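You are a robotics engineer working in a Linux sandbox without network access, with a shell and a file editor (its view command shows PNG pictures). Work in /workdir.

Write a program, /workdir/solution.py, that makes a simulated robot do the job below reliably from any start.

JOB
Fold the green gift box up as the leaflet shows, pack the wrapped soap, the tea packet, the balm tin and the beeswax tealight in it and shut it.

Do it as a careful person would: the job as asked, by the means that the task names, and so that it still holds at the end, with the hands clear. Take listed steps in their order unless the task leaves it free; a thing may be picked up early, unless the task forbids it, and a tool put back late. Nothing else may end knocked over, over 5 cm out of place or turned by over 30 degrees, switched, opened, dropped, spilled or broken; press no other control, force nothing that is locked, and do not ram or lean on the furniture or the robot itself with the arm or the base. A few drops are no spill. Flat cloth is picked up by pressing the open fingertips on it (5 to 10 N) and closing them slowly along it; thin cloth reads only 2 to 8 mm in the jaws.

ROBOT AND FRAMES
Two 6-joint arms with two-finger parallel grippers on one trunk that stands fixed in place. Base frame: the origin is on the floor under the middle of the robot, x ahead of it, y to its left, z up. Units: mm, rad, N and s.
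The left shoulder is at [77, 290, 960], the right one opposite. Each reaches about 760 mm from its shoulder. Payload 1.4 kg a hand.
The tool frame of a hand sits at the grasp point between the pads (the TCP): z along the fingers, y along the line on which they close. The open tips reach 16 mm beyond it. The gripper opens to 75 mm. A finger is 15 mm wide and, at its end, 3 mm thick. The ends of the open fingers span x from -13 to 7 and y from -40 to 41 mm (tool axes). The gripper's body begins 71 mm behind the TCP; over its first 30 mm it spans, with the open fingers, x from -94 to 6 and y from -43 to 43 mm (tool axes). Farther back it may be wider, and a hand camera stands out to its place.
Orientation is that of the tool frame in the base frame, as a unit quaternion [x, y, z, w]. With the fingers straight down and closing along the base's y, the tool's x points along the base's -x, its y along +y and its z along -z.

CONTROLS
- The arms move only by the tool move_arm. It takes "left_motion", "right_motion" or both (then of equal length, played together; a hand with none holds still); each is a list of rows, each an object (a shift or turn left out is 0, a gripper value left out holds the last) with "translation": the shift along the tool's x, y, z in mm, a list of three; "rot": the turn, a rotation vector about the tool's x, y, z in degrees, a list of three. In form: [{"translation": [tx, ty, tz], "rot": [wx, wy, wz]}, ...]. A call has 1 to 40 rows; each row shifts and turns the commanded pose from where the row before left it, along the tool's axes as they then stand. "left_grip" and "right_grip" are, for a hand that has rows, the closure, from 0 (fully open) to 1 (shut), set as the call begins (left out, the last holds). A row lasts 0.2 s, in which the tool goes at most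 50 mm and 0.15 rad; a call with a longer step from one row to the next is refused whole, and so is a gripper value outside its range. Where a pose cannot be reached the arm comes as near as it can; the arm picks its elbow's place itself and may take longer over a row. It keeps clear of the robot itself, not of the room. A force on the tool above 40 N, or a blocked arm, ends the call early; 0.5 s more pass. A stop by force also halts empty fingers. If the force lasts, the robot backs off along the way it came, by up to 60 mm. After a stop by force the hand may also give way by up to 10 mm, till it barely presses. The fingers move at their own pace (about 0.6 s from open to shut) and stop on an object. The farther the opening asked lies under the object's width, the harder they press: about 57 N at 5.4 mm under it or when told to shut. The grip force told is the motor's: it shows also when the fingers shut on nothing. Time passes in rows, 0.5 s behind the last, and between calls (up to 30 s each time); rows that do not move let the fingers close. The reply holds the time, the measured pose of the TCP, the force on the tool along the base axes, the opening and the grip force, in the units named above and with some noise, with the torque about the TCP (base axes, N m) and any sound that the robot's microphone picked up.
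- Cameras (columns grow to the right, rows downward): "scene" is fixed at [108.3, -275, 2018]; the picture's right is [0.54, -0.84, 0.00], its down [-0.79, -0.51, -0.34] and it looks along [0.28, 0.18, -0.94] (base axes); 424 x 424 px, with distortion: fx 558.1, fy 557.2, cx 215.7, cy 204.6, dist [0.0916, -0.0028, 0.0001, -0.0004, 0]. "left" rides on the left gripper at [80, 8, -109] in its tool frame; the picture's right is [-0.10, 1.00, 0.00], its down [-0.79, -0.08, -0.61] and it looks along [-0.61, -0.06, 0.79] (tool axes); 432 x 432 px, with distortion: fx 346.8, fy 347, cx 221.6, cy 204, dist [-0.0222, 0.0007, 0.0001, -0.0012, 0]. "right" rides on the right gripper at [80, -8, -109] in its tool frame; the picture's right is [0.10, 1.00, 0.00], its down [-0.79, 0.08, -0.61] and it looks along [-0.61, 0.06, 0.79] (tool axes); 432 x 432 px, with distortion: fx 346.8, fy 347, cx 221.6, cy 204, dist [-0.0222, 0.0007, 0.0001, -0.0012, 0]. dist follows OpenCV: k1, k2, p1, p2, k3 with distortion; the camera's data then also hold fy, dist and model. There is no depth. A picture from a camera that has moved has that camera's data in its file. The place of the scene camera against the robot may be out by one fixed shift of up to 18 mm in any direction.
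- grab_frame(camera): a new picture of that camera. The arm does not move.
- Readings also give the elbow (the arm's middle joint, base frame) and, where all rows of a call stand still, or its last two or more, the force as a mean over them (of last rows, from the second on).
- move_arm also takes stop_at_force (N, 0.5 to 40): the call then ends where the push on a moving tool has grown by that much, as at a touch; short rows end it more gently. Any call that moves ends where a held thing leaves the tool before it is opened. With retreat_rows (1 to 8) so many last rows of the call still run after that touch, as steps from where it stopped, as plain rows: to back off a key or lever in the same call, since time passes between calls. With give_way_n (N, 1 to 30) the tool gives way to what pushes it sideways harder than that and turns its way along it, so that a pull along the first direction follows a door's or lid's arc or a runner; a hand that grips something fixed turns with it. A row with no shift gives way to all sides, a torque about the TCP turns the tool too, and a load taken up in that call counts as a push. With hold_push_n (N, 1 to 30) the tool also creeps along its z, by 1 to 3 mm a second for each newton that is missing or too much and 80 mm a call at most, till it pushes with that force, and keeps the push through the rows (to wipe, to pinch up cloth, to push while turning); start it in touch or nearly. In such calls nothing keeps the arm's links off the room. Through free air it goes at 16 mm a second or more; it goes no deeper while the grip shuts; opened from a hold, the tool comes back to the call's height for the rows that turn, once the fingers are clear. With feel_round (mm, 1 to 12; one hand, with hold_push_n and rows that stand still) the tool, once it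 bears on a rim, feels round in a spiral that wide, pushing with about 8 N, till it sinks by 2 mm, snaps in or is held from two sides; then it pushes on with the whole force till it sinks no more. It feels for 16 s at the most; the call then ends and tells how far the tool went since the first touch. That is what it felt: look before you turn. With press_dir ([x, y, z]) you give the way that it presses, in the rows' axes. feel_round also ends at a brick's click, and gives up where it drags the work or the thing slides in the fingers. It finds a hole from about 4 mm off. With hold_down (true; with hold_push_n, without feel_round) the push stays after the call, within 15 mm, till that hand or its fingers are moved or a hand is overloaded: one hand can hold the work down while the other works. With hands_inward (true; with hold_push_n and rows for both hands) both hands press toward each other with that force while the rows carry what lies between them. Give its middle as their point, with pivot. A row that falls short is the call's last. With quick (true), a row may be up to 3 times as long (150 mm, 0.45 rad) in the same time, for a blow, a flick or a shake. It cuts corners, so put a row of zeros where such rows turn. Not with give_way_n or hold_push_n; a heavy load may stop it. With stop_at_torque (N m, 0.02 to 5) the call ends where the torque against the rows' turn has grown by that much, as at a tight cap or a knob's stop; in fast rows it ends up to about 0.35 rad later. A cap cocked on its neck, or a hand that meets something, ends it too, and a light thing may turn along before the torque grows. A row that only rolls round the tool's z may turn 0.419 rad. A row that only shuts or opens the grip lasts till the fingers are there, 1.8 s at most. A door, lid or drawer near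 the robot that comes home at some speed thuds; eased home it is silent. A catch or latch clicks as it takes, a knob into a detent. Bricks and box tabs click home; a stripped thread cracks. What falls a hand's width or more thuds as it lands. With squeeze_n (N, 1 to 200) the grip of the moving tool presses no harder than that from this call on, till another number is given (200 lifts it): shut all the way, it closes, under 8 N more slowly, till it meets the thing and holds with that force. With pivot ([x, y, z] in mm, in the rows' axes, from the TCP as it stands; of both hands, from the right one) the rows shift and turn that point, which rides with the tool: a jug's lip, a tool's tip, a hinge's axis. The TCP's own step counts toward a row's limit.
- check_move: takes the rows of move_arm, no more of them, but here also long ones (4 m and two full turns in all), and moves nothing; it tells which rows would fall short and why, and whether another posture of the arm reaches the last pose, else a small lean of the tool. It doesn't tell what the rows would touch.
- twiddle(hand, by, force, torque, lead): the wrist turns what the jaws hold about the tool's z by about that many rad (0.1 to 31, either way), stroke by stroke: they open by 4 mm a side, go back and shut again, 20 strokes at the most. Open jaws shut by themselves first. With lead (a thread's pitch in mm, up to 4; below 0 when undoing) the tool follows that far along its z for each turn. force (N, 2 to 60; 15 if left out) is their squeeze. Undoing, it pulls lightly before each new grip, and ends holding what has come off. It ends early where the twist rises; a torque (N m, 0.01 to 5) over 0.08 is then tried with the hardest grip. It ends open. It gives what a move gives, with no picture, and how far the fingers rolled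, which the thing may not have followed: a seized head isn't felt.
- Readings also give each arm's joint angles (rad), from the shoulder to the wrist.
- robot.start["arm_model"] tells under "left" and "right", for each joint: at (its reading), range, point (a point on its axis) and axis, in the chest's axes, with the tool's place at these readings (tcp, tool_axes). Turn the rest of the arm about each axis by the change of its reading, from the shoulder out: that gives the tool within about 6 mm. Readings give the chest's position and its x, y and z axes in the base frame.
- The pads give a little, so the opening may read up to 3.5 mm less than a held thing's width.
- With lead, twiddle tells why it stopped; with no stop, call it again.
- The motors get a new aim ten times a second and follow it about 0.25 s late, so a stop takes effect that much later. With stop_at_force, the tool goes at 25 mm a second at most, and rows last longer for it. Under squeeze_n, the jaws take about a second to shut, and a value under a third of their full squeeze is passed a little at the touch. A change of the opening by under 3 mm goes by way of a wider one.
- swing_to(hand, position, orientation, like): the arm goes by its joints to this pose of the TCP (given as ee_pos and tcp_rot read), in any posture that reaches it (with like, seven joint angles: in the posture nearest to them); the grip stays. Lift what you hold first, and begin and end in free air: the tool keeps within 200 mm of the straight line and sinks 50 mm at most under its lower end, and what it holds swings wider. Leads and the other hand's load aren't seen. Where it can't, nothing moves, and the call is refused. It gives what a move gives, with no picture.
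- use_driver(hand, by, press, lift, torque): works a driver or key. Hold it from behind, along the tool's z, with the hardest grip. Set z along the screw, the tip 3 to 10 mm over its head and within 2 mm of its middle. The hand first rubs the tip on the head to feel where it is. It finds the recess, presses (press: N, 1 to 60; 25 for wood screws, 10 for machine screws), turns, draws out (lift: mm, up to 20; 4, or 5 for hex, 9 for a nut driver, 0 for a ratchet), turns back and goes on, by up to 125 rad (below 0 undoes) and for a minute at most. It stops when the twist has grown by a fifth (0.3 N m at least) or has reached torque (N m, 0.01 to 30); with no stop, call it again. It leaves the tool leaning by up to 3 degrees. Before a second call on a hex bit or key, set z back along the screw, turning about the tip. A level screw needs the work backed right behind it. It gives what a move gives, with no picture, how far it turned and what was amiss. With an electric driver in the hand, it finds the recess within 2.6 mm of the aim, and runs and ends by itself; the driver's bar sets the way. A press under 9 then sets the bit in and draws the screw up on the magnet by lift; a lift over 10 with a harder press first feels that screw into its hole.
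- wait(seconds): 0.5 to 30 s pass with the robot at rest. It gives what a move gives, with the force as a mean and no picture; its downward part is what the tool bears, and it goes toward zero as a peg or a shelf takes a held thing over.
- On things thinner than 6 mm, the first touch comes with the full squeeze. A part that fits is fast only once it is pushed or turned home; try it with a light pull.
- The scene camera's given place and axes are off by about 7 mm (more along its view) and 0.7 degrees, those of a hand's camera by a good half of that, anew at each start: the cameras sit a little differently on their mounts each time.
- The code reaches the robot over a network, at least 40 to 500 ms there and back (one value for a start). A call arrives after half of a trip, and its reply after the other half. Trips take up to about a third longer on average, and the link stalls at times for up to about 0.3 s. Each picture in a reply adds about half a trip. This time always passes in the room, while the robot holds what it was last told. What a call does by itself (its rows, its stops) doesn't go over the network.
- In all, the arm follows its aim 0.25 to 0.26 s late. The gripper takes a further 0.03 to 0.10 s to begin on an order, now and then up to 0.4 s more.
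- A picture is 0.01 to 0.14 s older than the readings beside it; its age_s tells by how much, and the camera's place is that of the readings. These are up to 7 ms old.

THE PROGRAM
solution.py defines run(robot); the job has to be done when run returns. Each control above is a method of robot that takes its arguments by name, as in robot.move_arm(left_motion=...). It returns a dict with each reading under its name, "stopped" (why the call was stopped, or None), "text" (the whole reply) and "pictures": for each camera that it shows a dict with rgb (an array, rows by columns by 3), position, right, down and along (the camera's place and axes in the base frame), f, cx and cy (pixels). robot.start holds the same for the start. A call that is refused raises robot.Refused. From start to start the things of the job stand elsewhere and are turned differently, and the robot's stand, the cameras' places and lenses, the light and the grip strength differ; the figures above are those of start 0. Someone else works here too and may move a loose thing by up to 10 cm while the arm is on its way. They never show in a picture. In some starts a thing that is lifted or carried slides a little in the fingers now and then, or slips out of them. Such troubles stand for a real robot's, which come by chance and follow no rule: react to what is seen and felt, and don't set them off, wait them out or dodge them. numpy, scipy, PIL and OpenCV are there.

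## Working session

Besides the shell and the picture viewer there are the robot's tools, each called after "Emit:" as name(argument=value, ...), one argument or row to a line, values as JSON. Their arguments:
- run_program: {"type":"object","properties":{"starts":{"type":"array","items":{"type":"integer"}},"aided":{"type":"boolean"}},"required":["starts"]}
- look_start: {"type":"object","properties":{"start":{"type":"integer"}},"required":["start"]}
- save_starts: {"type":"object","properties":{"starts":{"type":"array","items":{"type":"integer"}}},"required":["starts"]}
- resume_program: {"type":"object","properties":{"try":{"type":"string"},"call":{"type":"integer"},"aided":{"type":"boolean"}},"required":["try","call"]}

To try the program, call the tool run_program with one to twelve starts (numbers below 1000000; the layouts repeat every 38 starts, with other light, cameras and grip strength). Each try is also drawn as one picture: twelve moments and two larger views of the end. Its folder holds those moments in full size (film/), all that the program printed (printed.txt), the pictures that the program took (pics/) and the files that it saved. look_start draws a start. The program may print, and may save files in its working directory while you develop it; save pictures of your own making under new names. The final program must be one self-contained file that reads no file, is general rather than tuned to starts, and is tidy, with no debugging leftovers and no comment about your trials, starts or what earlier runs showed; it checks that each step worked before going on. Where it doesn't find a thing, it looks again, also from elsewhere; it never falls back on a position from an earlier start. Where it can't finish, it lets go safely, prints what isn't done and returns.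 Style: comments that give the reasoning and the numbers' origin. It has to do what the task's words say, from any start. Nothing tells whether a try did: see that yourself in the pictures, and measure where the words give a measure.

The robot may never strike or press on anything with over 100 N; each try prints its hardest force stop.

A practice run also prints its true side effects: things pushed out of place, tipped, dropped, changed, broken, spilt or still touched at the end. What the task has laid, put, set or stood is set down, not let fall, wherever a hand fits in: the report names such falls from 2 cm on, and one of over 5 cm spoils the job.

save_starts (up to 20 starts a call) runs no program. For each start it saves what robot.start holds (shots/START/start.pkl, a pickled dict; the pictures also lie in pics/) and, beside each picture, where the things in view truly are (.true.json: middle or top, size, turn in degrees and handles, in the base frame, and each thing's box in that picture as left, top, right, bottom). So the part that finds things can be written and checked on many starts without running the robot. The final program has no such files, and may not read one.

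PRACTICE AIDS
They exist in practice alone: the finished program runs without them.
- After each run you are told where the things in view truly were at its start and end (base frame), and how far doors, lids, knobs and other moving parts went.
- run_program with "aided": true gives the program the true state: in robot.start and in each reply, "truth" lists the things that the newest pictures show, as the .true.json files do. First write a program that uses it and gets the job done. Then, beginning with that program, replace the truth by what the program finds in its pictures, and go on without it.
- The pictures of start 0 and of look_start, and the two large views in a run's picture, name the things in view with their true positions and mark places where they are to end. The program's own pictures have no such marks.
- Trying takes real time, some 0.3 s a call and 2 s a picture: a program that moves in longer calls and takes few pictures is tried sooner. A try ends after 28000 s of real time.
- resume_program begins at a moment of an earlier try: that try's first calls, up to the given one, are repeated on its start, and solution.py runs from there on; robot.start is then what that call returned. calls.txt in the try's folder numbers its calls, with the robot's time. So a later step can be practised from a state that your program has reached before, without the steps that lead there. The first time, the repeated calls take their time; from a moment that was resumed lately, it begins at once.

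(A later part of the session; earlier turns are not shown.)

```bash
cd /workdir; cat src/i_fold.py
```

```text
# ---------------------------------------------------------------- folding

# A crease that has been bent to an angle springs back to 0.62 of what lay beyond 13 degrees.
# So each panel is folded well past the upright, and then stands by itself.
def rest_angle(bent_to):
    return 0.62 * (bent_to - 13)


# For each kind of panel: its length from the crease, the moment at which that
# crease yields (N mm), and where along the crease a hand may work.
FOLDS = {'side': (49.6, 170, (0, -35, 35)), 'wing': (42, 150, (0, -15, 15)), 'flap': (41.5, 200, (0, -35, 35)),
         'top': (55.3, 220, (0,)), 'front': (50.5, 230, (0,))}
FLIPS = (1, -1)  # the two ways round that the hand can be


def straddle(out, flip, lean, tilt):
    """Fingers down and closing along `out`; lean turns the tool about that line, tilt lifts the outer finger."""
    upright = np.column_stack([cross(EZ, flip * out), flip * out, -EZ])
    return turn(cross(out, EZ) * tilt * DEG) @ turn(out * lean * DEG) @ upright


def hold_spots(box, name):
    """Where the card can be held down while a panel is worked, as (need, x, y, z).

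    The need (N) keeps the box from sliding, at a friction of 0.5, and from lifting behind the finger.
    """
    if name.startswith('wing'):
        spots = [(18, -32 * PANELS[name][2][0], y) for y in (140, 165, 195, 225)]
    elif name.startswith('side'):
        spots = [(18, x, y) for x in (-45, 0, 45) for y in (-50, 0, 50)] + [(23, 0, 95), (23, 0, -95)]
    elif name == 'top':
        spots = [(15, 0, 0), (15, 0, 25), (18, 0, 95), (20, 0, 140)]
    elif name == 'front':
        spots = [(15, x, y) for x in (-35, 0, 35) for y in (-10, 5, 20)]
    elif name == 'inner':
        spots = [(14, 0, 30), (18, 0, 95), (19, 0, 110)]
    elif name == 'back':
        spots = [(1100 / (69 + y), x, y) for x in (-20, 0, 20) for y in (-20, -5, 10)]
    elif is_locked(box):
        return [(10, x, -65, 53) for x in (-50, 0, 50)] + [(10, x, -20, CARD) for x in (-40, 40)]
    else:
        spots = [(10, 0, y) for y in (10, 95, -95, 170, 220)]
    return [(*spot, CARD) for spot in spots if lies_flat(box, spot[2])]


def lies_flat(box, y):
    """Whether the card's middle strip lies on the table at y."""
    return all(box.angles[name] < 6 for name, beyond in (('front', y < -69), ('back', y > 69), ('lid', y > 118)) if beyond)


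def is_locked(box):
    """Only its tabs keep the front wall upright; without them it falls back to about 50 degrees."""
    return 74 < box.angles['front'] < 100


class PanelStep(Step):
    """A step that turns a panel about a crease that lies on the table."""

    def __init__(self, box, name):
        super().__init__(box, name)
        self.length, self.moment, self.spots = FOLDS[name.rstrip('+-')]
        self.crease, self.out, self.along = self.box.crease(name)
        self.start = self.box.bend(name)

    def axes_and_corner(self, flip, lean, tilt):
        return straddle(self.out, flip, lean, tilt), low_corner(straddle(self.out, flip, lean, 0))


class Lever(PanelStep):
    """Lever a flat panel up with one hand: one fingertip pins the card, the other grips the panel's edge and rises."""

    def __init__(self, box, name):
        super().__init__(box, name)
        self.opening, play = (75, 4.5) if self.length > 45 else (70, 6.5)
        self.pin = self.crease * [1, 1, 0] - self.out * (self.opening + 1.5 - self.length * cos(self.start) - play)
        self.result = {name: 53 if name == 'flap' else 17}
        self.footing = [self.pin]
        # The hand's tilt in each stroke. Two take a panel far enough for a fingertip to fit under it.
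        self.tops = (22, 28, 28, 28) if name == 'flap' else (22, 28)
        ways = list(product(self.spots, FLIPS, (0, 15, -15, 25, -25, 35, -35)))
        keys = [[self.pose(way, 0), self.pose(way, self.tops[-1], opening=62), self.pose(way, 0, 50)] for way in ways]
        self.work = Part(ways, [0.1 * abs(lean) + 0.05 * abs(spot) for spot, _, lean in ways], keys, 70,
                         self.box.cloud([name]), need=24)

    def pose(self, way, tilt, height=0, force=0, opening=None):
        spot, flip, lean = way
        axes, corner = self.axes_and_corner(flip, lean, tilt)
        point = [corner, -flip * ((opening or self.opening) / 2 + 1.5), 16]
        return Pose(self.pin + self.along * spot + EZ * (CARD + height), axes, point, -EZ * force)

    def perform(self, rig, plan):
        way = plan.way
        level = -np.arcsin(CARD / self.opening) / DEG - 0.3  # both tips down: one on the card, one on the table
        hand, _ = self.take_up(rig, plan, self.pose(way, level, 50), self.opening)
        hand.glide(self.pose(way, level, 8))
        hand.settle(self.pose(way, level, 6))
        state = (level, 24, self.opening)  # tilt, force, opening
        hand.play([self.pose(way, level, height) for height in (4, 2, 0, -2, -3)]
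                  + [self.pose(way, level, 0, 24 * share) for share in (0.25, 0.5, 0.75, 1, 1)])

        def rock(tilt, force=24, opening=None, grip=None, pace=3, **options):
            nonlocal state
            goal = (tilt, force, opening or hand.arm.opening)
            steps = blend(state, goal, int(max(3, abs(tilt - state[0]) / pace)))
            hand.play([self.pose(way, tilt, 0, force, opening) for tilt, force, opening in steps], grip, **options)
            state = goal
            dbg_at(rig, 'rock %.0f op %.1f pin %s' % (tilt, hand.arm.opening, hand.where(self.pose(way, 0, opening=hand.arm.opening).point) - self.pose(way, 0).place), self.name)  #DBG

        # Take the weight off the outer finger, or friction keeps it from closing.
        for _ in range(4):
            pin = self.pose(way, level).point + [0, way[1] * 1.5, 0]
            lever = hand.arm.where(ZERO) - hand.arm.where(pin)
            if (hand.arm.torque + cross(lever, hand.arm.force) / 1000) @ rig.box.axes @ self.along < 0.6:
                break
            level += 0.5
            rock(level)
        for stroke, top in enumerate(self.tops, 1):
            rock(level, opening=hand.arm.opening - 6, grip=0, squeeze_n=13)
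            rock(level)
            rock(top)
            slipped = hand.arm.opening < self.length - 6
            state = (top, 24, hand.arm.opening)
            rock(top, opening=self.opening, grip=self.opening, squeeze_n=200)
            if slipped or stroke == len(self.tops):
                break
            rock(level, 20, pace=4)
            crept = hand.where(self.pose(way, level).point) - self.pose(way, level).place
            self.pin = self.pin + 0.7 * crept * [1, 1, 0]
        hand.play([self.pose(way, top, 0, 24 * share) for share in (0.6, 0.3, 0)]
                  + [self.pose(way, top, height) for height in (10, 30, 50, 70)])


class Overfold(PanelStep):
    """Push a panel up and over with the shut fingertips, while the other hand holds the card down."""

    def __init__(self, box, name, end):
        super().__init__(box, name)
        self.end, self.flat = end, self.start < 7
        self.depth = min(11, self.length * sin(self.start) - 1)  # of the fingertips below the panel's edge
        self.before = self.tip(self.start, self.depth) + [14, 1]
        kin = ['front', 'top', 'inner', 'tab+', 'tab-'] if name in ('top', 'front') else [name]
        self.result = {name: rest_angle(end)}
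        if name == 'top':
            self.result = {'front': box.angles['front'], 'top': rest_angle(end), 'inner': 0}
        elif name == 'front':
            self.result['top'] = 72
        elif name.startswith('side'):  # its ears catch on the base as it goes over
            self.result.update({ear + name[-1]: box.angles[ear + name[-1]] or -15 for ear in ('front ear', 'back ear')})
        if self.start < 20:
            self.footing = [self.crease + self.out * (self.length + 20) + self.along * spot for spot in self.spots]
        angles = [self.start, max(self.start, 60), min(100, end), end]
        ways = list(product(self.spots, FLIPS, (0, 15, -15, 30, -30), (-10, -3, 4, 10) if self.flat else (-20, -10, -3, 6)))
        places = [self.before + [0, 50], self.before] + [self.tip(angle, self.depth) for angle in angles[1:]]
        self.work = Part(ways, [0.04 * abs(spot) + 0.1 * abs(lean) + 0.2 * abs(tilt + 5) for spot, _, lean, tilt in ways],
                         [[self.pose(way, place) for place in places] for way in ways], 0, self.box.cloud(kin), shortlist=60)
        self.help = holding(hold_spots(box, name), np.vstack([self.box.bent({name: angle}).cloud() for angle in angles]))

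    def tip(self, angle, depth):
        """Where the fingertips are, out from the crease and above it, with the panel at an angle."""
        if angle <= 90:
            return np.array([self.length * cos(angle) + 1, self.length * sin(angle) - depth])
        return (self.length - 11) * np.array([cos(angle - 2.5), sin(angle - 2.5)])

    def pose(self, way, place, force=ZERO):
        spot, flip, lean, tilt = way
        axes, corner = self.axes_and_corner(flip, lean, tilt)
        return Pose(self.crease + self.along * spot + self.out * place[0] + EZ * place[1], axes, [corner, -2 * flip, 16], force)

    def slant(self, way, spots):
        """How far the line from a hold to the panel's edge runs askew."""
        line = self.crease + self.along * way[0] + self.out * self.length - spots
        return line @ self.along / (line @ self.out)

    def mismatch(self, way, other_ways):
        # The box swivels about a hold that is out of line with the push.
        return 60 * np.maximum(0, np.abs(self.slant(way, np.array([spot for spot, _ in other_ways]))) - 0.12)

    def perform(self, rig, plan):
        way, start, depth = plan.way, self.start, self.depth
        lift = self.moment / self.length
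        outward = self.out + self.along * self.slant(way, np.array(plan.other_way[0]))

        def radial(angle):
            return outward * cos(angle) + EZ * sin(angle)

        hand, hold = self.take_up(rig, plan, self.pose(way, self.before + [0, 50]), 0)
        hand.glide(self.pose(way, self.before + [0, 4]))
        hand.settle(self.pose(way, self.before + [0, 3]), 2.5)
        if self.flat:
            if not any(self.raise_edge(hand, way, radial) for _ in range(3)):
                raise Trouble('the fingers slip off the edge of the ' + self.name)
            start, depth = 13, self.length * sin(13) - 1

        def push(angle):
            force = radial(angle + 90) * lift * min(1, (angle - start) / 20) - radial(angle) * 4.5 * np.clip((85 - angle) / 45, 0, 1)
            return self.pose(way, self.tip(angle, depth), force)

        hand.glide(self.pose(way, self.tip(start, depth)), 5)
        poses = [self.pose(way, self.tip(start, depth), -self.out * force) for force in (1.5, 3, 4.5, 4.5)]
        angle = start
        for goal in sorted({min(goal, self.end) for goal in (65, 100, 130, 180) if goal > start}):
            hand.play(poses + [push(a) for a in blend(angle, goal, int((goal - angle) / 7) + 1)])
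            angle, poses = goal, []
            if angle > 70:
                hand.settle(push(angle), *((1.5, 5) if angle == self.end else (4, 1)))
            dbg_at(rig, 'push %d %s' % (angle, hand.where(push(angle).point) - push(angle).place), self.name)  #DBG
        # Follow the panel back as it springs, so that it does not flick the box about.
        hand.untrim()
        hand.play([self.pose(way, self.tip(angle - back, depth), radial(angle - back + 90) * lift * max(0, 1 - back / 50))
                   for back in range(5, 70, 10)]
                  + [self.pose(way, self.tip(angle - 70, depth) + [8, height]) for height in (20, 45)])
        hold.release()

    def raise_edge(self, hand, way, radial):
        """Press on a flat panel's edge, and take it up by friction until it stays open enough to get under."""
        length, top = self.length, 55 if self.name == 'top' else 40
        lift = self.moment / length
        squeeze = max(6.5, lift / 0.7 + 1)  # the pads hold on card at a friction of about 0.8

        def tip():
            offset = hand.where(self.pose(way, ZERO).point) - self.crease
            return np.array([offset @ self.out, offset[2]])

        # Pressed harder than 4.6 N while it lies flat, the long inner wall would buckle the wrong way.
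        first = 3.5 if self.name == 'top' else squeeze
        approach = ((10, 0), (7, 1), (4, 2), (1, 2), (1, 3), (1, first), (1, first))
        hand.play([self.pose(way, [length + 10, z]) for z in (1, -1, -3)]
                  + [self.pose(way, [length + gap, -1.5], -EZ * 4 - radial(0) * force) for gap, force in approach])
        felt = np.array([tip()[0] - length - 1, 0])  # where the edge truly is
        hand.play([self.pose(way, self.tip(angle, 1.5) + felt, radial(angle + 90) * lift * min(1, angle / (top - 28))
                             - radial(angle) * np.interp(angle, (8, 20), (first, squeeze)))
                   for angle in [*range(0, top + 1, 4), top]])
        on_arc = abs(np.linalg.norm(tip() - felt) - length) < 6
        dbg_at(hand.rig, 'edge %.1f lifted %s %s' % (felt[0], tip() - felt, on_arc), 'front', 'top', 'inner', self.name)  #DBG
        edge = self.tip(top, 1.5)
        away = self.pose(way, edge + [22, 0])
        hand.play([self.pose(way, edge + felt, radial(top + 90) * lift * f - radial(top) * squeeze * f * f) for f in (0.6, 0.3, 0)]
                  + [self.pose(way, edge + [10, 0]), away] + away.line_to(self.pose(way, [length + 12, 3]), 10))
        hand.settle(self.pose(way, [length + 12, 2]), 2)
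        return on_arc


class FoldEar(Step):
    """Pinch an ear of a standing side from above, and swing it in about its upright crease."""

    def __init__(self, box, name, end):
        super().__init__(box, name)
        self.side, self.start, self.end = PANELS[name][0], box.angles[name], end
        self.result = {self.side: box.angles[self.side], name: rest_angle(end - 3)}
        angles = np.linspace(self.start, end, 6)
        ways = list(product(FLIPS, (0, 12, 24, 36, -12, -24), (-45, -10, 10, 25)))
        keys = [[self.pose(way, self.start, 50), *(self.pose(way, angle) for angle in angles), self.pose(way, 85, 50)] for way in ways]
        # Jaws that come down askew of the ear are apt to land on it.
        costs = [0.1 * abs(lean) + np.interp(ahead - self.start, (0, 35, 70), (0, 3, 18)) for _, lean, ahead in ways]
        self.work = Part(ways, costs, keys, 20, self.box.cloud([name]))
        self.help = holding(hold_spots(box, name), np.vstack([self.box.bent({name: angle}).cloud() for angle in angles]))

    def pose(self, way, angle, back=0):
        """lean is within the ear's plane; to spare the wrist's range, the hand may begin turned ahead of the ear."""
        flip, lean, ahead = way
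        up, out = EX * PANELS[self.side][2][0], EY * PANELS[self.name][2][1]
        axes, origin = self.box.bent({self.side: 88, self.name: angle}).frame(self.name)
        fingers, across = -(up * cos(lean) + out * sin(lean)), flip * (out * cos(lean) - up * sin(lean))
        tool = spin(up[0] * out[1] * max(ahead - angle, 0)) @ axes @ np.column_stack([across, cross(fingers, across), fingers])
        pinch = up * 116 + out * (111 if flip > 0 else 102) + EZ * CARD / 2
        return Pose(origin + axes @ pinch - tool[:, 2] * back, tool)

    def perform(self, rig, plan):
        way, angle = plan.way, self.start
        hand, hold = self.take_up(rig, plan, self.pose(way, angle, 50), 45 + 0.4 * max(way[2] - angle, 0))
        hand.settle(self.pose(way, angle, 35), 3)
        hand.glide(self.pose(way, angle), 10)
        hand.settle(self.pose(way, angle), 2)
        if not 1 < hand.pinch(self.pose(way, angle), 40) < 6:
            raise Trouble('the %s is not in the fingers' % self.name)
        for goal in (45, 90, self.end):
            if goal > angle + 10:
                hand.play([self.pose(way, a) for a in blend(angle, goal, int((goal - angle) / 6) + 1)])
                angle = goal
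                hand.settle(self.pose(way, angle), 3, 2 if angle == self.end else 1)
        dbg_at(rig, 'swung', self.name, self.side)  #DBG
        hand.untrim()
        hand.play([self.pose(way, a) for a in np.arange(angle - 6, 87, -6)])
        hand.play([self.pose(way, 88, back) for back in (0, 0, 0, 10, 25, 45, 60)], 22, squeeze_n=200)
        hold.release()


class RollIn(PanelStep):
    """Stand the front wall up, roll the inner wall down over the ears, and squeeze its tabs into the slots.

    One open hand does it all: its outer finger backs the front wall, its inner one works the inner wall.
    """

    LOCKED = {'side+': 90, 'side-': 90, 'front ear+': 90, 'front ear-': 90, 'front': 89, 'top': 88, 'inner': 92}

    def __init__(self, box):
        super().__init__(box, 'front')
        self.result = self.LOCKED
        self.before = self.tip(self.start) + [24, 0]
        ways = list(product(FLIPS, (0, 15, -15, 25, -25)))
        places = [self.before + [0, 70], self.before, self.tip(self.start), self.tip(60), self.tip(90)]
        keys = [[self.pose(way, place) for place in places] + [self.pose(way, [2, 12], 0)] for way in ways]
        self.work = Part(ways, [0.1 * abs(lean) for _, lean in ways], keys, 50, self.box.cloud(family('front')))
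        self.help = holding(hold_spots(box, 'inner'), self.box.cloud())

    def tip(self, angle):
        """The outer fingertip against the front wall, a little under its top."""
        height = np.interp(angle, [min(self.start, 80), 90], [self.length * sin(min(self.start, 60)) - 8, 38])
        return np.array([(height * cos(angle) + 1.5) / sin(angle), height])

    def pose(self, way, place, tilt=33, opening=JAWS, force=ZERO):
        axes, corner = self.axes_and_corner(*way, -tilt)
        return Pose(self.crease + self.out * place[0] + EZ * place[1], axes, [corner, way[0] * opening / 2, 16], force)

    def perform(self, rig, plan):
        way, out = plan.way, self.out

        def push(angle):
            share = (angle - self.start) / max(90 - self.start, 1)
            return self.pose(way, self.tip(angle), force=(-out - EZ * (angle - self.start) / 100) * 6.5 * share)

        def inner_tip():
            return hand.where([0, -way[0] * hand.arm.opening / 2, 16])[2] - self.crease[2]

        hand, hold = self.take_up(rig, plan, self.pose(way, self.before + [0, 70]), JAWS)
        hand.glide(self.pose(way, self.before))
        hand.settle(self.pose(way, self.before), 2.5)
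        hand.glide(self.pose(way, self.tip(self.start)), 5)
        hand.play([push(angle) for angle in blend(self.start, 90, 8)])
        hand.settle(push(90), 2)
        dbg_at(rig, 'upright', 'front', 'top', 'inner', 'front ear+', 'front ear-', 'side+', 'side-')  #DBG
        # With the jaws at 36 mm the inner finger lies on the inner wall, with leverage to spare.
        width, height = 36, self.tip(90)[1]
        hand.play([self.pose(way, [1, height], 33, JAWS + (width - JAWS) * f, -out * 6.5 - EZ * 2) for f in (0.2, 0.55, 0.9, 1, 1)], width)
        if hand.arm.opening > width + 4:
            raise Trouble('the inner wall has caught between the fingers')
        hand.untrim()
        force, tilt, last = 3, 33, inner_tip()
        for _ in range(14):
            force, tilt = min(force + 2.5, 20), max(0, tilt - 8)
            aim = np.clip(last - 12 - width * sin(tilt), 12, height)
            hand.play([self.pose(way, [1, aim], tilt, width, -out * 3 - EZ * force)] * 3)
            force -= 2.5 * (inner_tip() < last - 4)  # no harder while it gives
            last = inner_tip()
            dbg_at(rig, 'down %.0f N tip %.0f' % (force, last), 'front', 'top', 'inner', 'front ear+', 'front ear-')  #DBG
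            if last < 17:
                break
        else:
            raise Trouble('the inner wall does not go down')
        # The two walls together are 9 mm thick.
        hand.play([self.pose(way, [1.5, 12], 0, width + (9 - width) * f) for f in (0.15, 0.4, 0.65, 0.9, 1, 1, 1)], 0, squeeze_n=25)
        hand.play([self.pose(way, [1.5, 12], 0, 9)] * 4, 0, squeeze_n=200)
        dbg_at(rig, 'squeezed %.1f' % hand.arm.opening, 'front', 'top', 'inner')  #DBG
        hand.play([self.pose(way, [1.5 + 8 * f, 12], 0, 9 + 16 * f) for f in (0.5, 1, 1)], 25)
        dbg_at(rig, 'opened', 'front', 'top', 'inner')  #DBG
        hand.play([self.pose(way, [9.5, z], 0, 25) for z in (25, 45, 70, 90)])
        hold.release()


LEANS = list(product(FLIPS, (0, 15, -15, 30, -30)))


def outside(box, name, y, **angles):
    """The middle of a panel's outer face at y of the blank, with these creases bent."""
    return box.bent(angles).on(name, [0, y, -1])


class StandBack(Step):
    """Lift the lid by its flap, go under it with the shut fingers, and push the back wall upright."""

    def __init__(self, box):
        super().__init__(box, 'back')
        self.back, self.lid = box.angles['back'], box.angles['lid']
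        self.flat = self.back + self.lid < 14
        self.result = {'back': 42, 'lid': 5}
        keys = [[self.under(way, 0, 90), self.under(way, 0), self.under(way, 0.5), self.under(way, 1)]
                + [self.at_flap(way, 0, 40), self.at_flap(way, 1)] * self.flat for way in LEANS]
        self.work = Part(LEANS, [0.1 * abs(lean) for _, lean in LEANS], keys, 0, self.box.cloud(family('back')))
        self.help = holding(hold_spots(box, 'back'), np.vstack([self.box.bent(self.raised(f)).cloud() for f in (0, 0.5, 1)]))

    def raised(self, f):
        back, lid = (10, 8) if self.flat else (self.back, self.lid)
        return {'back': back + (93 - back) * f, 'lid': lid + (20 - lid) * min(1, 2 * f)}

    def under(self, way, f, away=0, force=ZERO):
        place = outside(self.box, 'lid', 165 - 25 * min(1, 2 * f), **self.raised(f)) + (EY + 0.1 * EZ) * away
        return Pose(place, straddle(EY, *way, 10 * f - 62), force=force)

    def at_flap(self, way, f, away=0, force=ZERO):
        place = outside(self.box, 'flap', 256, back=self.back + (32 - self.back) * f, lid=self.lid + (20 - self.lid) * f)
        return Pose(place + EY * away, straddle(EY, *way, -55), force=force)

    def perform(self, rig, plan):
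        way = plan.way
        first = self.at_flap(way, 0, 45) if self.flat else self.under(way, 0, 160)
        hand, hold = self.take_up(rig, plan, first.moved(EZ * 50), 0)
        hand.glide(first)
        if self.flat:
            def lifting(f):
                along, up = EY * cos(52 * f) + EZ * sin(52 * f), EZ * cos(52 * f) - EY * sin(52 * f)
                return self.at_flap(way, f, 0, up * 1.5 * min(1, 4 * f) - along * 3.5)

            # Once lifted, the lid stays some 25 mm off the table at its end.
            hand.settle(self.at_flap(way, 0, 40), 2.5)
            hand.glide(self.at_flap(way, 0), 8)
            hand.play([lifting(f) for f in [*np.linspace(0, 1, 14), 1, 1]])
            dbg_at(rig, 'lifted', 'back', 'lid', 'flap')  #DBG
            hand.play([lifting(f) for f in (0.85, 0.7, 0.55, 0.45)] + [self.at_flap(way, 0.4, away) for away in (10, 25, 45)])
            hand.glide(self.under(way, 0, 125))
            dbg_at(rig, 'behind', 'back', 'lid', 'flap')  #DBG

        def push(f):
            return self.under(way, f, 0, (EZ * (1 - f) - EY * (0.3 + f)) * 3)

        hand.glide(self.under(way, 0, 70))
        hand.play([self.under(way, 0.25 * f, (70 + 30 * f) * (1 - f)) for f in np.linspace(0, 1, 9)]
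                  + [push(f) for f in blend(0.25, 1, 14)])
        hand.settle(push(1), 3, 2)
        dbg_at(rig, 'up', 'back', 'lid', 'flap')  #DBG
        hand.untrim()
        hand.play([self.under(way, f) for f in (0.85, 0.7, 0.55, 0.45)] + [self.under(way, 0.4, away) for away in (20, 45, 70, 100)])
        hold.release()


class Shut(Step):
    """One open hand brings the lid over from behind; the other braces the box and tucks the flap in."""

    meetings = ((0, 3, 0), (1, 4, 0))

    def __init__(self, box):
        super().__init__(box, 'lid')
        self.back, self.lid, self.flap = (box.angles[name] for name in ('back', 'lid', 'flap'))
        self.result = {'back': 90, 'lid': 92, 'flap': 86}
        costs, cloud = [0.2 * abs(lean) for _, lean in LEANS], ZERO[None]
        self.work = Part(LEANS, costs, [[self.behind(way, self.back, self.lid, 85, 48, away=away) for away in (50, 0)]
                                        + [self.behind(way, 90, 15, 85, 48)] + [self.astride(way, lid) for lid in (63, 76, 90)]
                                        for way in LEANS], JAWS, cloud)
        self.help = Part(LEANS, costs, [[self.tuck(way, *key) for key in ((-55, 58, 4), (-53, 40, 12), (-71, 45, 35), (-105, 80, 0))]
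                                        for way in LEANS], 0, cloud)

    def behind(self, way, back, lid, reach, tilt, forward=0, down=0, brace=0, away=0):
        """The upper fingertip on the lid, reach mm from its crease; the lower one may push the back wall with brace."""
        place = outside(self.box, 'lid', 118 + reach, back=back, lid=lid) + (EY + 0.3 * EZ) * away
        return Pose(place, straddle(EY, *way, -tilt), [0, -way[0] * 38.5, 16], -EY * forward - EZ * down,
                    (np.array([0, way[0] * 37.5, 16]), -EY * brace))

    def astride(self, way, lid, down=3.5, brace=0):
        """The upper fingertip on the lid, and the lower one behind the upright back wall, 39 mm up."""
        def span(reach):
            return outside(self.box, 'lid', 118 + reach, back=90, lid=lid) - [0, 71, 39]

        reach = brentq(lambda r: np.linalg.norm(span(r)) - 76, 40, 90)
        return self.behind(way, 90, lid, reach, np.arctan2(span(reach)[2], -span(reach)[1]) / DEG, 0, down, brace)

    def tuck(self, way, y, z, tilt, push=0, down=0):
        return Pose([0, y, z], straddle(EY, *way, tilt), [0, way[0] * 3, 16], EY * push - EZ * down)

    def flap_edge(self, flap):
        """y and z for fingertips that reach 12 mm below the flap's edge, with the lid at 63 degrees."""
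        return outside(self.box, 'flap', 287.5, back=90, lid=63, flap=flap)[1:] - [0, 12]

    def perform(self, rig, plan):
        way, front = plan.way, plan.other_way
        start = self.behind(way, self.back, self.lid, 85, 48, away=50)
        goals = {plan.hand: start.moved(EZ * 20), OTHER[plan.hand]: self.tuck(front, -100, 80, 35)}
        rig.travel({name: goal.within(rig.box) for name, goal in goals.items()}, {plan.hand: JAWS, OTHER[plan.hand]: 0})
        confirm_box(rig, OTHER[plan.hand])
        closer, tucker = (Hand(rig, name, rig.box) for name in goals)

        def both(steps):
            play_together(dict(zip((closer, tucker), zip(*steps))))
            dbg_at(rig, 'upper %s tuck %s' % (closer.where([0, -way[0] * 38.5, 16])[1:], tucker.where([0, front[0] * 3, 16])[1:]), 'back', 'lid', 'flap')  #DBG

        def folding(flap):
            force, f = min(6, 2 + (flap - self.flap) / 7), (flap - self.flap) / (108 - self.flap)
            return self.astride(way, 63, 3, force), self.tuck(front, *self.flap_edge(flap), 4 * f, force)

        tucker.glide(self.tuck(front, -76, 45, 35))
        tucker.settle(self.tuck(front, -72, 45, 35), 2)
        closer.glide(self.behind(way, self.back, self.lid, 85, 48))
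        # The back wall comes up against the ears, and then the lid folds over; the front is braced meanwhile.
        both([(self.behind(way, back, lid, 85, 48, 1.5 * f, 1.5 * f), self.tuck(front, -71, 45, 35, f))
              for back, lid, f in blend((self.back, self.lid, 0), (90, 15, 1), 10)])
        both([(self.behind(way, 90, lid, reach, tilt, 2, down), self.tuck(front, -71, 45, 35, 2))
              for lid, reach, tilt, down in blend((15, 85, 48, 2), (42, 72, 42, 3.5), 7)])
        tucker.untrim()
        both([(self.behind(way, 90, 42, 72, 42, forward, 3.5), self.tuck(front, y, z, tilt))
              for forward, y, z, tilt in blend((1, -71, 45, 35), (0, -115, 70, 25), 4)])
        both([(self.astride(way, lid), self.tuck(front, -115, z, tilt)) for lid, z, tilt in blend((45, 70, 25), (63, 80, 0), 6)])
        # With the lid at 63 degrees, the flap's edge clears the front wall as it is folded under.
        y, z = self.flap_edge(self.flap)
        settle_together({closer: self.astride(way, 63), tucker: self.tuck(front, y - 12, z, 0)}, 2, 3)
        both([(self.astride(way, 63, 3.5, force), self.tuck(front, y - gap, z, 0, force)) for gap, force in ((8, 0), (4, 0), (0, 1), (0, 2))])
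        both([folding(flap) for flap in blend(self.flap, (self.flap + 108) / 2, 5)])
        both([folding(flap) for flap in blend((self.flap + 108) / 2, 108, 5)])
        settle_together(dict(zip((closer, tucker), folding(108))), 2, 3)
        # The fingers guide the flap down behind the front wall, and slip out as the lid comes home.
        both([(self.astride(way, lid, down, 5), self.tuck(front, y, z, tilt, 5, 1))
              for lid, down, y, z, tilt in blend((63, 3, *self.flap_edge(108), 4), (75, 7, -52, 36, 12), 7)])
        both([(self.astride(way, lid, down, force), self.tuck(front, y, z, 12, force))
              for lid, down, force, y, z in blend((75, 9, 5, -52, 36), (82, 13, 2, -57, 50), 5)])
        both([(self.astride(way, lid, 13, force), self.tuck(front, y, z, 12))
              for lid, force, y, z in blend((82, 2, -57, 50), (86, 0, -100, 90), 5)])
        closer.untrim()
        closer.play([self.astride(way, 90, down) for down in (12, 13, 13, 13)])
        closer.play([self.astride(way, 90, down) for down in (10, 5, 0)]
                    + [self.astride(way, 90).moved((EZ + EY / 3) * z) for z in (5, 12, 25, 45, 70, 100)])
```

```bash
cd /workdir; cat src/j_shift.py src/k_carry.py src/l_job.py
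```

```text
# ---------------------------------------------------------------- shifting the box

def between(start, goal, f):
    return Box(start.p + (goal.p - start.p) * f, start.yaw + wrap(goal.yaw - start.yaw) * f, start.angles)


def stages(start, goal, count=3):
    return [between(start, goal, f) for f in np.linspace(0, 1, count)]


def shift_of(start, goal):
    """The farthest that either end of the box moves (mm)."""
    return max(np.linalg.norm(goal.at(0, y, 0) - start.at(0, y, 0)) for y in (-100, 230))


class Drag(Step):
    """Slide the card along with shut fingertips pressed on it: the pads hold better than the table does.

    Two hands can turn it too. One hand alone, near the middle, only draws it along.
    """

    FORCE = 8.0
    OVERSHOOT = 1.22  # the card creeps under the pads, and follows about four fifths of the way
    meetings = [(k, k, 0) for k in (0, 1, 2, 4)]

    def __init__(self, box, hands):
        super().__init__(box, 'box')

        def pressing(rows, shortlist):
            spots = [(self.FORCE, x, y, CARD) for x in (-45, 0, 45) for y in rows if lies_flat(box, y)]
            return holding(spots, self.box.cloud(), shortlist)

        self.work = pressing((150, 190, 225) if hands == 2 else (20, 95), 30)
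        self.help = pressing((-95, -30, 20), 100) if hands == 2 else None

    def perform(self, rig, plan, goal):
        holds = [Hold(rig, name, way) for name, way in ((plan.hand, plan.way), (OTHER[plan.hand], plan.other_way)) if way]
        rig.travel({**HOME, **{hold.name: hold.pose(50).within(rig.box) for hold in holds}}, dict.fromkeys(HANDS, 0))
        confirm_box(rig, plan.hand)
        start, leads = rig.box, {hold: ZERO for hold in holds}

        def spot(hold, f):
            return between(start, goal, f).at(*hold.spot)

        def play(steps):
            def pose(hold, f, height, press, pull):
                friction = unit(spot(hold, f + 0.01) - spot(hold, f) + 1e-9) * 0.5 * self.FORCE
                return Pose(spot(hold, f) + EZ * height + leads[hold] * pull, between(start, goal, f).axes @ hold.axes,
                            hold.corner, friction * pull - EZ * self.FORCE * press)

            rig.run({hold.name: [hold.arm.target(pose(hold, *step)) for step in steps] for hold in holds})

        def misses(f):
            return np.array([spot(hold, f) - hold.arm.where(hold.corner) for hold in holds]) * [1, 1, 0]

        play([(0, height, 0, 0) for height in (38, 26, 16, 10, 6, 3, 0, -2)] + [(0, 0, press, 0) for press in (0.4, 0.8, 1)])
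        at_first = misses(0)
        marks = blend(0, 1, int(shift_of(start, goal) / 7) + 2)
        for part in np.split(marks, range(10, len(marks), 10)) + [[1, 1, 1]] * 3:
            play([(f, 0, 1, 1) for f in part])
            behind = misses(part[-1]) - at_first
            dbg('  drag %.2f' % part[-1], *behind[:, :2])  #DBG
            if part[-1] == 1 and np.abs(behind).max() < 5:
                break
            leads = {hold: np.clip(leads[hold] + 0.7 * miss, -30, 30) for hold, miss in zip(holds, behind)}
        play([(1, 0, share, share ** 2) for share in (0.7, 0.4, 0.1)] + [(1, height, 0, 0) for height in (10, 30, 50, 70)])


class Tow(Step):
    """Once the front wall is locked it is stiff enough to be a handle."""

    OVERSHOOT = 1.0

    def __init__(self, box):
        super().__init__(box, 'box')
        ways = list(product((0, -35, 35), FLIPS, (0, 15, -15, 30, -30)))
        self.work = Part(ways, [0.05 * abs(x) + 0.1 * abs(lean) for x, _, lean in ways],
                         [[self.pose(way, lift) for lift in (0, 60)] for way in ways], 30, self.box.cloud(family('front')))

    def pose(self, way, lift=0):
        return Pose([way[0], -65, 30 + lift], straddle(EY, *way[1:], 0))

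    def perform(self, rig, plan, goal):
        hand, _ = self.take_up(rig, plan, self.pose(plan.way, 60), 30)
        grip, start = self.pose(plan.way), rig.box
        hand.settle(self.pose(plan.way, 45), 2.5)
        hand.glide(grip, 8)
        hand.settle(grip, 2)
        if not 4 < hand.pinch(grip, 30) < 14:
            raise Trouble('the front wall is not in the fingers')
        hand = Hand(rig, plan.hand)
        hand.play([grip.within(box) for box in stages(start, goal, int(shift_of(start, goal) / 10) + 3)])
        hand.frame = goal
        hand.settle(grip, 3, 2)
        hand.play([self.pose(plan.way, lift) for lift in (0, 0, 0, 10, 25, 45, 65)], 30, squeeze_n=200)


def box_clearance(rig, boxes):
    """Room (mm) between the box at these places and the other things on the table."""
    cloud = Box(ZERO, 0, boxes[0].angles).cloud()
    return min(rig.room.distance(box.p + cloud @ box.axes.T).min() for box in boxes)


def ground_of(boxes):
    """Points of the box that are low enough to meet a gift, at all these places."""
    cloud = Box(ZERO, 0, boxes[0].angles).cloud()
    return np.vstack([box.p + cloud[cloud[:, 2] < 25] @ box.axes.T for box in boxes])


def gifts_in_the_way(rig, start, goal):
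    """Loose gifts that the box would sweep along, or that would lie too near it at the goal."""
    sweep, there = ground_of(stages(start, goal, 7)[1:]), ground_of([goal])
    return [gift for gift in loose_gifts(rig)
            if gift.side_distance(sweep).min() < 12 or gift.side_distance(there).min() < 30]


def best_place(rig, steps, floor):
    """The place for the box that suits the next step, and as many as may be of those after it.

    Each step that can be done there saves a shift of the box, and counts 8; a gift
    that has to make room costs 4. Gives the place and the next step's score.
    """
    box, facing = rig.box, 180 * round(rig.box.yaw / 180)
    least = min(20, box_clearance(rig, [box]))
    places = [Box((x, y), facing + yaw, box.angles)
              for x in np.arange(max(rig.room.near + 45, 310), 570, 30) for y in range(-300, 301, 50)
              for yaw in range(-30, 31, 15)]
    places = [place for place in places if abs(place.at(0, 80, 0)[1]) < 210
              and box_clearance(rig, [place]) >= 20 and box_clearance(rig, stages(box, place, 5)) >= least - 5]
    scores = {place: steps[0].plan(rig, [place], [], floor).score for place in places}
    values = {place: score - 0.01 * shift_of(box, place) - 4 * len(gifts_in_the_way(rig, box, place))
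              for place, score in scores.items() if score > floor}
    if not values:
        return box, NO_PLAN.score
    going = [place for place in values if scores[place] > GOOD + 2]
    for step in steps[1:]:
        going = sorted(going, key=values.get, reverse=True)[:40]
        later = {place: step.plan(rig, [place], [], GOOD + 2).score for place in going}
        going = [place for place in going if later[place] > GOOD + 2]
        for place in going:
            values[place] += 8 + 0.3 * min(later[place], 4)
    place = max(values, key=values.get)
    dbg('best place', place.p[:2], place.yaw, '%.0f value %.0f' % (scores[place], values[place]), 'of', len(places), len(values))  #DBG
    return place, scores[place]


def shift_box(rig, goal):
    """Take the box to a place, in as few pulls as the arms' reach allows."""
    for _ in range(4):
        for gift in gifts_in_the_way(rig, rig.box, goal):
            park(rig, gift.name, ground_of(stages(rig.box, goal, 7)))
        box = rig.box
        if is_locked(box):
            options = [(Tow(box), goal, 0)]
        else:
            options = [(Drag(box, 2), goal, 0), (Drag(box, 1), Box(goal.p, box.yaw, box.angles), 14)]
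        pulls = [(step, between(box, end, f), cost + 20 * (1 - f)) for step, end, cost in options for f in (1, 0.6, 0.3)]
        pulls = [(step.plan(rig, stages(box, between(box, end, step.OVERSHOOT)), loose_gifts(rig)), step, end, cost)
                 for step, end, cost in pulls
                 if shift_of(box, end) > 15 and box_clearance(rig, [end]) > min(10, box_clearance(rig, [box]))]
        plan, step, end, _ = max(pulls, key=lambda pull: pull[0].score - pull[3], default=(NO_PLAN,) * 4)
        dbg('shift', plan[:4], 'to', getattr(end, 'p', 0), getattr(end, 'yaw', 0))  #DBG
        if plan.score < WORST:
            raise Trouble('there is no way to shift the box')
        step.perform(rig, plan, between(box, end, step.OVERSHOOT))
        rig.box = end
        check_box(rig)
        if shift_of(rig.box, goal) < 25:
            return

# ---------------------------------------------------------------- carrying the gifts

GRIP = np.array([-2, 0, 9.0])  # the pads' point that holds a gift
GRIP_LEANS = np.array([10, 0, -11, -22, -32, -40])  # at -22 the flared fingers stand straightest
GRIP_AXES = np.array([straddle(EX, 1, lean, 0) for lean in GRIP_LEANS])

# Places on the box's floor, in the order of packing. They leave room for the
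# fingers in between, and for the wings and the flap along the walls.
BERTHS = {'tea packet': (-31, 32), 'soap': (-31, -21), 'balm tin': (38, 30), 'tealight': (38, -24)}
FLOOR_LOW, FLOOR_HIGH = np.array([-72, -48]), np.array([72, 60])

Carry = namedtuple('Carry', 'score hand across pick_axes place_axes goal')


def grip_height(axes):
    """How high up a gift is held, so that the fingertips' lowest corner stays 3.5 mm off the table."""
    return 3.5 - 7 * axes[..., 2, 2] + np.maximum(-8 * axes[..., 2, 0], 2 * axes[..., 2, 0])


def is_packed(rig, gift):
    return (np.abs(rig.box.local(gift.p)[:2]) < (66, 50)).all() and gift.p[2] > TABLE


def loose_gifts(rig):
    return [gift for gift in rig.gifts.values() if not is_packed(rig, gift)]


def grips(rig, hand, gift, across, spare, walls):
    """For each lean, the best margin with which a hand holds a gift where it lies, and the tool's axes for that.

    The jaws close across the gift or along it, and open by spare (mm) beyond it.
    """
    arm = rig.arms[hand]
    turns = range(0, 360, 20) if gift.round else (90 * across, 90 * across + 180)
    axes = np.array([spin(gift.yaw + yaw) @ GRIP_AXES for yaw in turns])
    p = gift.p + EZ * grip_height(axes)[..., None] - axes @ GRIP
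    _, slack, points, _ = arm.solve(p, axes)
    slack = np.minimum(slack, arm.solve(p + EZ * 70, axes)[1])
    balls = arm.balls(p, axes, points, min(2 * gift.half[across] + spare, JAWS))
    gaps = walls.query(balls[..., :3], distance_upper_bound=55)[0]
    body = np.nonzero(~ENDS)[0]
    gaps[..., body] = np.minimum(gaps[..., body], balls[..., body, 2] - TABLE - 3)
    # The balls overstate the thin fingertips by about 4 mm.
    others = [other for other in rig.gifts.values() if other.name != gift.name]
    margins = np.min([(slack - 0.08) * 120, (gaps - balls[..., 3]).min(-1), rig.clearance(balls, others) + 4], 0)
    best = (worth(margins) + np.minimum(slack, 0.6)).argmax(0)
    return margins[best, range(len(best))], axes[best, range(len(best))]


def plan_carries(rig, gift, goals):
    """The best way to carry a gift to each of some goals. It stays level, so the hand keeps its lean."""
    cloud = rig.box.cloud()
    walls = cKDTree(np.vstack([cloud[cloud[:, 2] > TABLE + 8], ZERO]))
    carries = [Carry(NO_PLAN.score, None, 0, None, None, goal) for goal in goals]
    for hand, across in product(HANDS, range(2 - gift.round)):
        picks, pick_axes = grips(rig, hand, gift, across, 24, walls)
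        costs = 0.08 * np.abs(GRIP_LEANS + 11) + 4 * rig.tried[gift.name, hand, across]
        for k, goal in enumerate(goals):
            if (worth(picks) - costs).max() > carries[k].score:
                places, place_axes = grips(rig, hand, goal, across, 8, walls)
                scores = worth(np.minimum(picks, places)) + 0.1 * worth(np.maximum(picks, places)) - costs
                lean = scores.argmax()
                if scores[lean] > carries[k].score:
                    carries[k] = Carry(scores[lean], hand, across, pick_axes[lean], place_axes[lean], goal)
    return carries


def gap_to_gifts(rig, gift):
    outline = gift.corners()[:24]
    return min([other.side_distance(outline).min() for other in rig.gifts.values() if other.name != gift.name], default=99)


def plan_packing(rig, gift):
    """The best carry to the gift's berth, or a little beside it if the others have not landed on theirs."""
    carries = []
    shifts = list(product((0, -5, 5), repeat=2))
    goals = [Gift(gift.name, rig.box.at(*np.add(BERTHS[gift.name], shift), CARD), rig.box.yaw) for shift in shifts]
    for shift, carry in zip(shifts, plan_carries(rig, gift, goals)):
        outline = rig.box.local(carry.goal.corners())[:, :2]
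        margin = min(gap_to_gifts(rig, carry.goal) - 4, (outline - FLOOR_LOW).min(), (FLOOR_HIGH - outline).min())
        carries.append(carry._replace(score=carry.score + min(margin, 3) - 0.1 * np.hypot(*shift)))
    return max(carries, key=lambda carry: carry.score)


def park(rig, name, keep_off, to_pack=False):
    """Set a gift down on free table, well off some points; with to_pack, where it is easy to pack from."""
    for _ in range(3):
        gift, nearest = rig.gifts[name], cKDTree(np.vstack([keep_off, ground_of([rig.box])])[:, :2])
        spots = table_grid((rig.room.near + 45, rig.room.right + 45), (640, 520), 35).reshape(-1, 3)
        spots = [Gift(name, spot) for spot, away in zip(spots, nearest.query(spots[:, :2])[0])
                 if away > 65 and rig.room.distance(spot[None])[0] > 60]
        values = {spot: 0.1 * min(nearest.query(spot.p[:2])[0], 110 if to_pack else 170) + 0.3 * min(gap_to_gifts(rig, spot), 45)
                  - 0.015 * np.linalg.norm(spot.p - gift.p) for spot in spots if gap_to_gifts(rig, spot) > 22}
        options = []
        for spot in sorted(values, key=values.get, reverse=True)[:40]:
            goals = [Gift(name, spot.p, yaw) for yaw in range(0, 1 if gift.round else 180, 30)]
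            for carry in plan_carries(rig, gift, goals):
                if carry.score > WORST:
                    options.append((min(carry.score, 8) + values[spot], carry))
        options = sorted(options, key=lambda option: -option[0])
        if to_pack:
            options = [(value + 2 * min(plan_packing(rig, carry.goal).score, 0), carry) for value, carry in options[:40]]
        if not options:
            raise Trouble('there is no way to move the ' + name)
        if carry_gift(rig, max(options, key=lambda option: option[0])[1]):
            return
    raise Trouble('the %s could not be moved aside' % name)


def carry_gift(rig, carry):
    """Take a gift to its goal and see it there. False if it was not where it had been."""
    goal, name = carry.goal, carry.goal.name
    hand, gift, width = Hand(rig, carry.hand), rig.gifts[name], 2 * goal.half[carry.across]
    dbg('carry', name, '%.0f' % carry.score, carry.hand, carry.across, gift.p[:2], '->', goal.p[:2], round(goal.yaw))  #DBG

    def taking(lift):
        return Pose(gift.p + EZ * (grip_height(axes) + lift), axes, GRIP)

    axes = carry.pick_axes
    rig.travel({**HOME, carry.hand: taking(55)}, {carry.hand: min(width + 24, JAWS)})
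    seen = note_gift(rig, name, [rig.snap(carry.hand)], gift.p, 18)
    twist = wrap(seen.yaw - gift.yaw, 180) * (not gift.round) if seen else 0
    if not seen or abs(twist) > 15:
        seek_gift(rig, name, gift.p)
        return False
    gift, axes = seen, spin(twist) @ axes
    hand.glide(taking(25))
    hand.settle(taking(22))
    hand.glide(taking(0), 6)
    hand.settle(taking(0), 2, 2)
    if abs(hand.pinch(taking(0), 20) - width + 1) > 5:
        dbg_gift(rig, name, 'missed %.1f' % hand.arm.opening, hand.where(GRIP))  #DBG
        rig.tried[name, carry.hand, carry.across] += 1
        rig.let_go()
        seek_gift(rig, name, gift.p)
        return False
    dbg_gift(rig, name, 'gripped %.1f' % hand.arm.opening, hand.where(GRIP))  #DBG
    # The jaws have centred the gift between them; the other two ways it stays as it lay.
    pose = hand.arm.pose()
    foot = (gift.p - pose.p) @ pose.axes * [1, 0, 1]
    hand.arm.load = (rig.gifts.pop(name).corners() - gift.p) @ pose.axes + foot
    place_axes = carry.place_axes @ axes.T @ pose.axes

    def setting(lift):
        return Pose(goal.p + EZ * lift, place_axes, foot)

    try:
        hand.play([taking(lift) for lift in (4, 12, 24, 38)])
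        rig.travel({carry.hand: setting(72 if goal.p[2] > TABLE else 35)})
        if goal.p[2] > TABLE:
            hand.settle(setting(68), 2.5)
        hand.glide(setting(26), 10)
        hand.settle(setting(24))
        hand.glide(setting(0), 5)
        hand.settle(setting(-1.5), 2, 2)
    except Trouble as trouble:
        print('Carrying the %s: %s' % (name, trouble))
        last = hand.where(foot)
        put_down(rig, hand, foot)
        seek_gift(rig, name, last * [1, 1, 0] + EZ * TABLE)
        return False
    dbg_gift(rig, name, 'down %.1f' % hand.arm.opening, hand.where(foot))  #DBG
    hand.play([setting(-1)] * 4, min(width + 8, JAWS), squeeze_n=200)
    hand.arm.load = np.zeros((0, 3))
    hand.untrim()
    hand.play([setting(lift) for lift in (3, 9, 18, 30, 45, 60, 75)])
    rig.gifts[name] = goal
    if not note_gift(rig, name, [rig.snap(carry.hand)], goal.p, 18):
        seek_gift(rig, name, goal.p)
    dbg_gift(rig, name, 'left', rig.gifts[name].p)  #DBG
    return True


def put_down(rig, hand, foot):
    """After a mishap: lower what the hand may still hold till it rests, and let go."""
    if hand.arm.opening > 25:
        start = hand.arm.pose()
        try:
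            hand.glide(start.moved(EZ * (TABLE - hand.where(foot)[2])), 6)
        except Trouble:
            pass  # it has come to rest on something
    hand.arm.load = np.zeros((0, 3))
    rig.let_go()

# ---------------------------------------------------------------- the job

MOST_TRIES = 6


def next_fold(box, tried):
    """The leaflet's next step that the box still needs before it is packed, or None."""
    def tries(name):
        return tried['Overfold', name] + tried['FoldEar', name] + tried['Lever', name] * (name == 'flap')

    def short(name, wanted, enough):
        return box.bend(name) < (wanted if tries(name) < 2 else enough)

    def farther(name, angle):
        return angle + 4 * min(tries(name), 2)

    def stand(name, angle):
        """A flat panel is first levered open, so that a fingertip can get under it."""
        if box.bend(name) < 9 and tried['Lever', name] < 3 + tries(name):
            return Lever(box, name)
        return Overfold(box, name, farther(name, angle))

    if not is_locked(box):
        for mark in '+-':
            # A side cannot go past the upright once its ears are in.
            if max(box.angles['front ear' + mark], box.angles['back ear' + mark]) < 35 and short('side' + mark, 84, 74):
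                return stand('side' + mark, 154)
        for ear in ('front ear+', 'front ear-'):
            if short(ear, 75, 60):
                return FoldEar(box, ear, farther(ear, 150))
    for ear in ('back ear+', 'back ear-'):
        if box.angles['back'] < 25 and short(ear, 85, 76):
            return FoldEar(box, ear, farther(ear, 165))
    if not is_locked(box):
        if box.angles['front'] < 25 and short('top', 70, 55):
            return Overfold(box, 'top', farther('top', 155))
        return Overfold(box, 'front', farther('front', 90)) if box.angles['front'] < 35 else RollIn(box)
    if box.angles['back'] < 25:
        for wing in ('wing+', 'wing-'):
            if short(wing, 84, 78):
                return stand(wing, 158)
        if short('flap', 45, 25):
            return Lever(box, 'flap')
    return StandBack(box) if box.angles['back'] < 33 else None


def steps_from(step):
    """A step and those that should follow it."""
    steps, box, tried = [step], step.box, Counter()
    while not isinstance(steps[-1], Shut) and len(steps) < 24:
        box = box.bent(steps[-1].result)
        tried[steps[-1].label] = 2
        steps.append(next_fold(box, tried) or Shut(box))
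    return steps


def make_room(rig, step):
    """Plan a step; if it does not fit, move the gifts that are in its way, or the box."""
    for shifts in range(3):
        plan = step.plan(rig, [rig.box], loose_gifts(rig))
        dbg('plan', *step.label, '%.0f' % plan.score, plan[1:4])  #DBG
        if plan.score > GOOD:
            break
        free = step.plan(rig, [rig.box], [])
        if free.score <= GOOD and shifts < 2:
            place, score = best_place(rig, steps_from(step), max(free.score + 3, WORST))
            if score > free.score:
                shift_box(rig, place)
                free = step.plan(rig, [rig.box], [])
        for gift in loose_gifts(rig):
            if free.hand and gift_gaps(free.balls, gift).min() < 3:
                park(rig, gift.name, free.balls[free.balls[..., 2] - free.balls[..., 3] < TABLE + 40][:, :3])
    else:
        plan = step.plan(rig, [rig.box], loose_gifts(rig))
    if plan.score < WORST:
        raise Trouble('there is no room for the hands at the ' + step.name)
    return plan


def work(rig, step):
    """Do a step, and see what came of it."""
    if rig.tried[step.label] >= MOST_TRIES:
        raise GiveUp('the %s does not stay folded' % step.name)
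    plan = make_room(rig, step)
    rig.tried.update([step.label, (step.label, plan.hand, plan.way)])
    rig.expected = step.result
    step.perform(rig, plan)
    check_box(rig, step.result)


def pack(rig, name):
    carry = plan_packing(rig, rig.gifts[name])
    dbg('pack', name, '%.0f' % carry.score)  #DBG
    rig.tried[name] += 1
    if rig.tried[name] > MOST_TRIES:
        raise GiveUp('the %s does not get into the box' % name)
    if carry.score > GOOD or carry.score > WORST and rig.tried[name] > 2:
        carry_gift(rig, carry)
    else:
        park(rig, name, np.zeros((0, 3)), to_pack=True)


def is_shut(box):
    return box.angles['back'] > 84 and box.angles['back'] + box.angles['lid'] > 175 and box.angles['flap'] > 75


def advance(rig):
    """Do the next thing that the job needs. False when there is none."""
    dbg_save(rig)  #DBG
    if is_shut(rig.box):
        return False
    fold = next_fold(rig.box, rig.tried)
    waiting = [name for name in BERTHS if not is_packed(rig, rig.gifts[name])]
    if fold:
        work(rig, fold)
    elif waiting:
        pack(rig, waiting[0])
    else:
        work(rig, Shut(rig.box))
    return True


def recover(rig):
    """Get the hands clear, and find out how things now stand."""
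    rig.let_go()
    check_box(rig, rig.expected)
    for name in GIFT_SHAPES:
        if name not in rig.gifts:
            seek_gift(rig, name)


def do_job(rig):
    mishaps, shaken = 0, False
    while True:
        try:
            if shaken:
                recover(rig)
            shaken, rig.expected = False, {}
            if not advance(rig):
                return
        except Trouble as trouble:
            print('Trouble:', trouble)
            mishaps, shaken = mishaps + 1, True
            if mishaps > 12:
                raise GiveUp(trouble) from None


def run(robot):
    rig = Rig(robot)
    try:
        get_bearings(rig)
        do_job(rig)
        print('The box is folded, packed and shut.')
    except (Trouble, GiveUp) as reason:
        print('Not done:', reason)
        rig.let_go()
    try:
        rig.travel(HOME)
    except Trouble as trouble:
        print('The hands stay where they are:', trouble)
```

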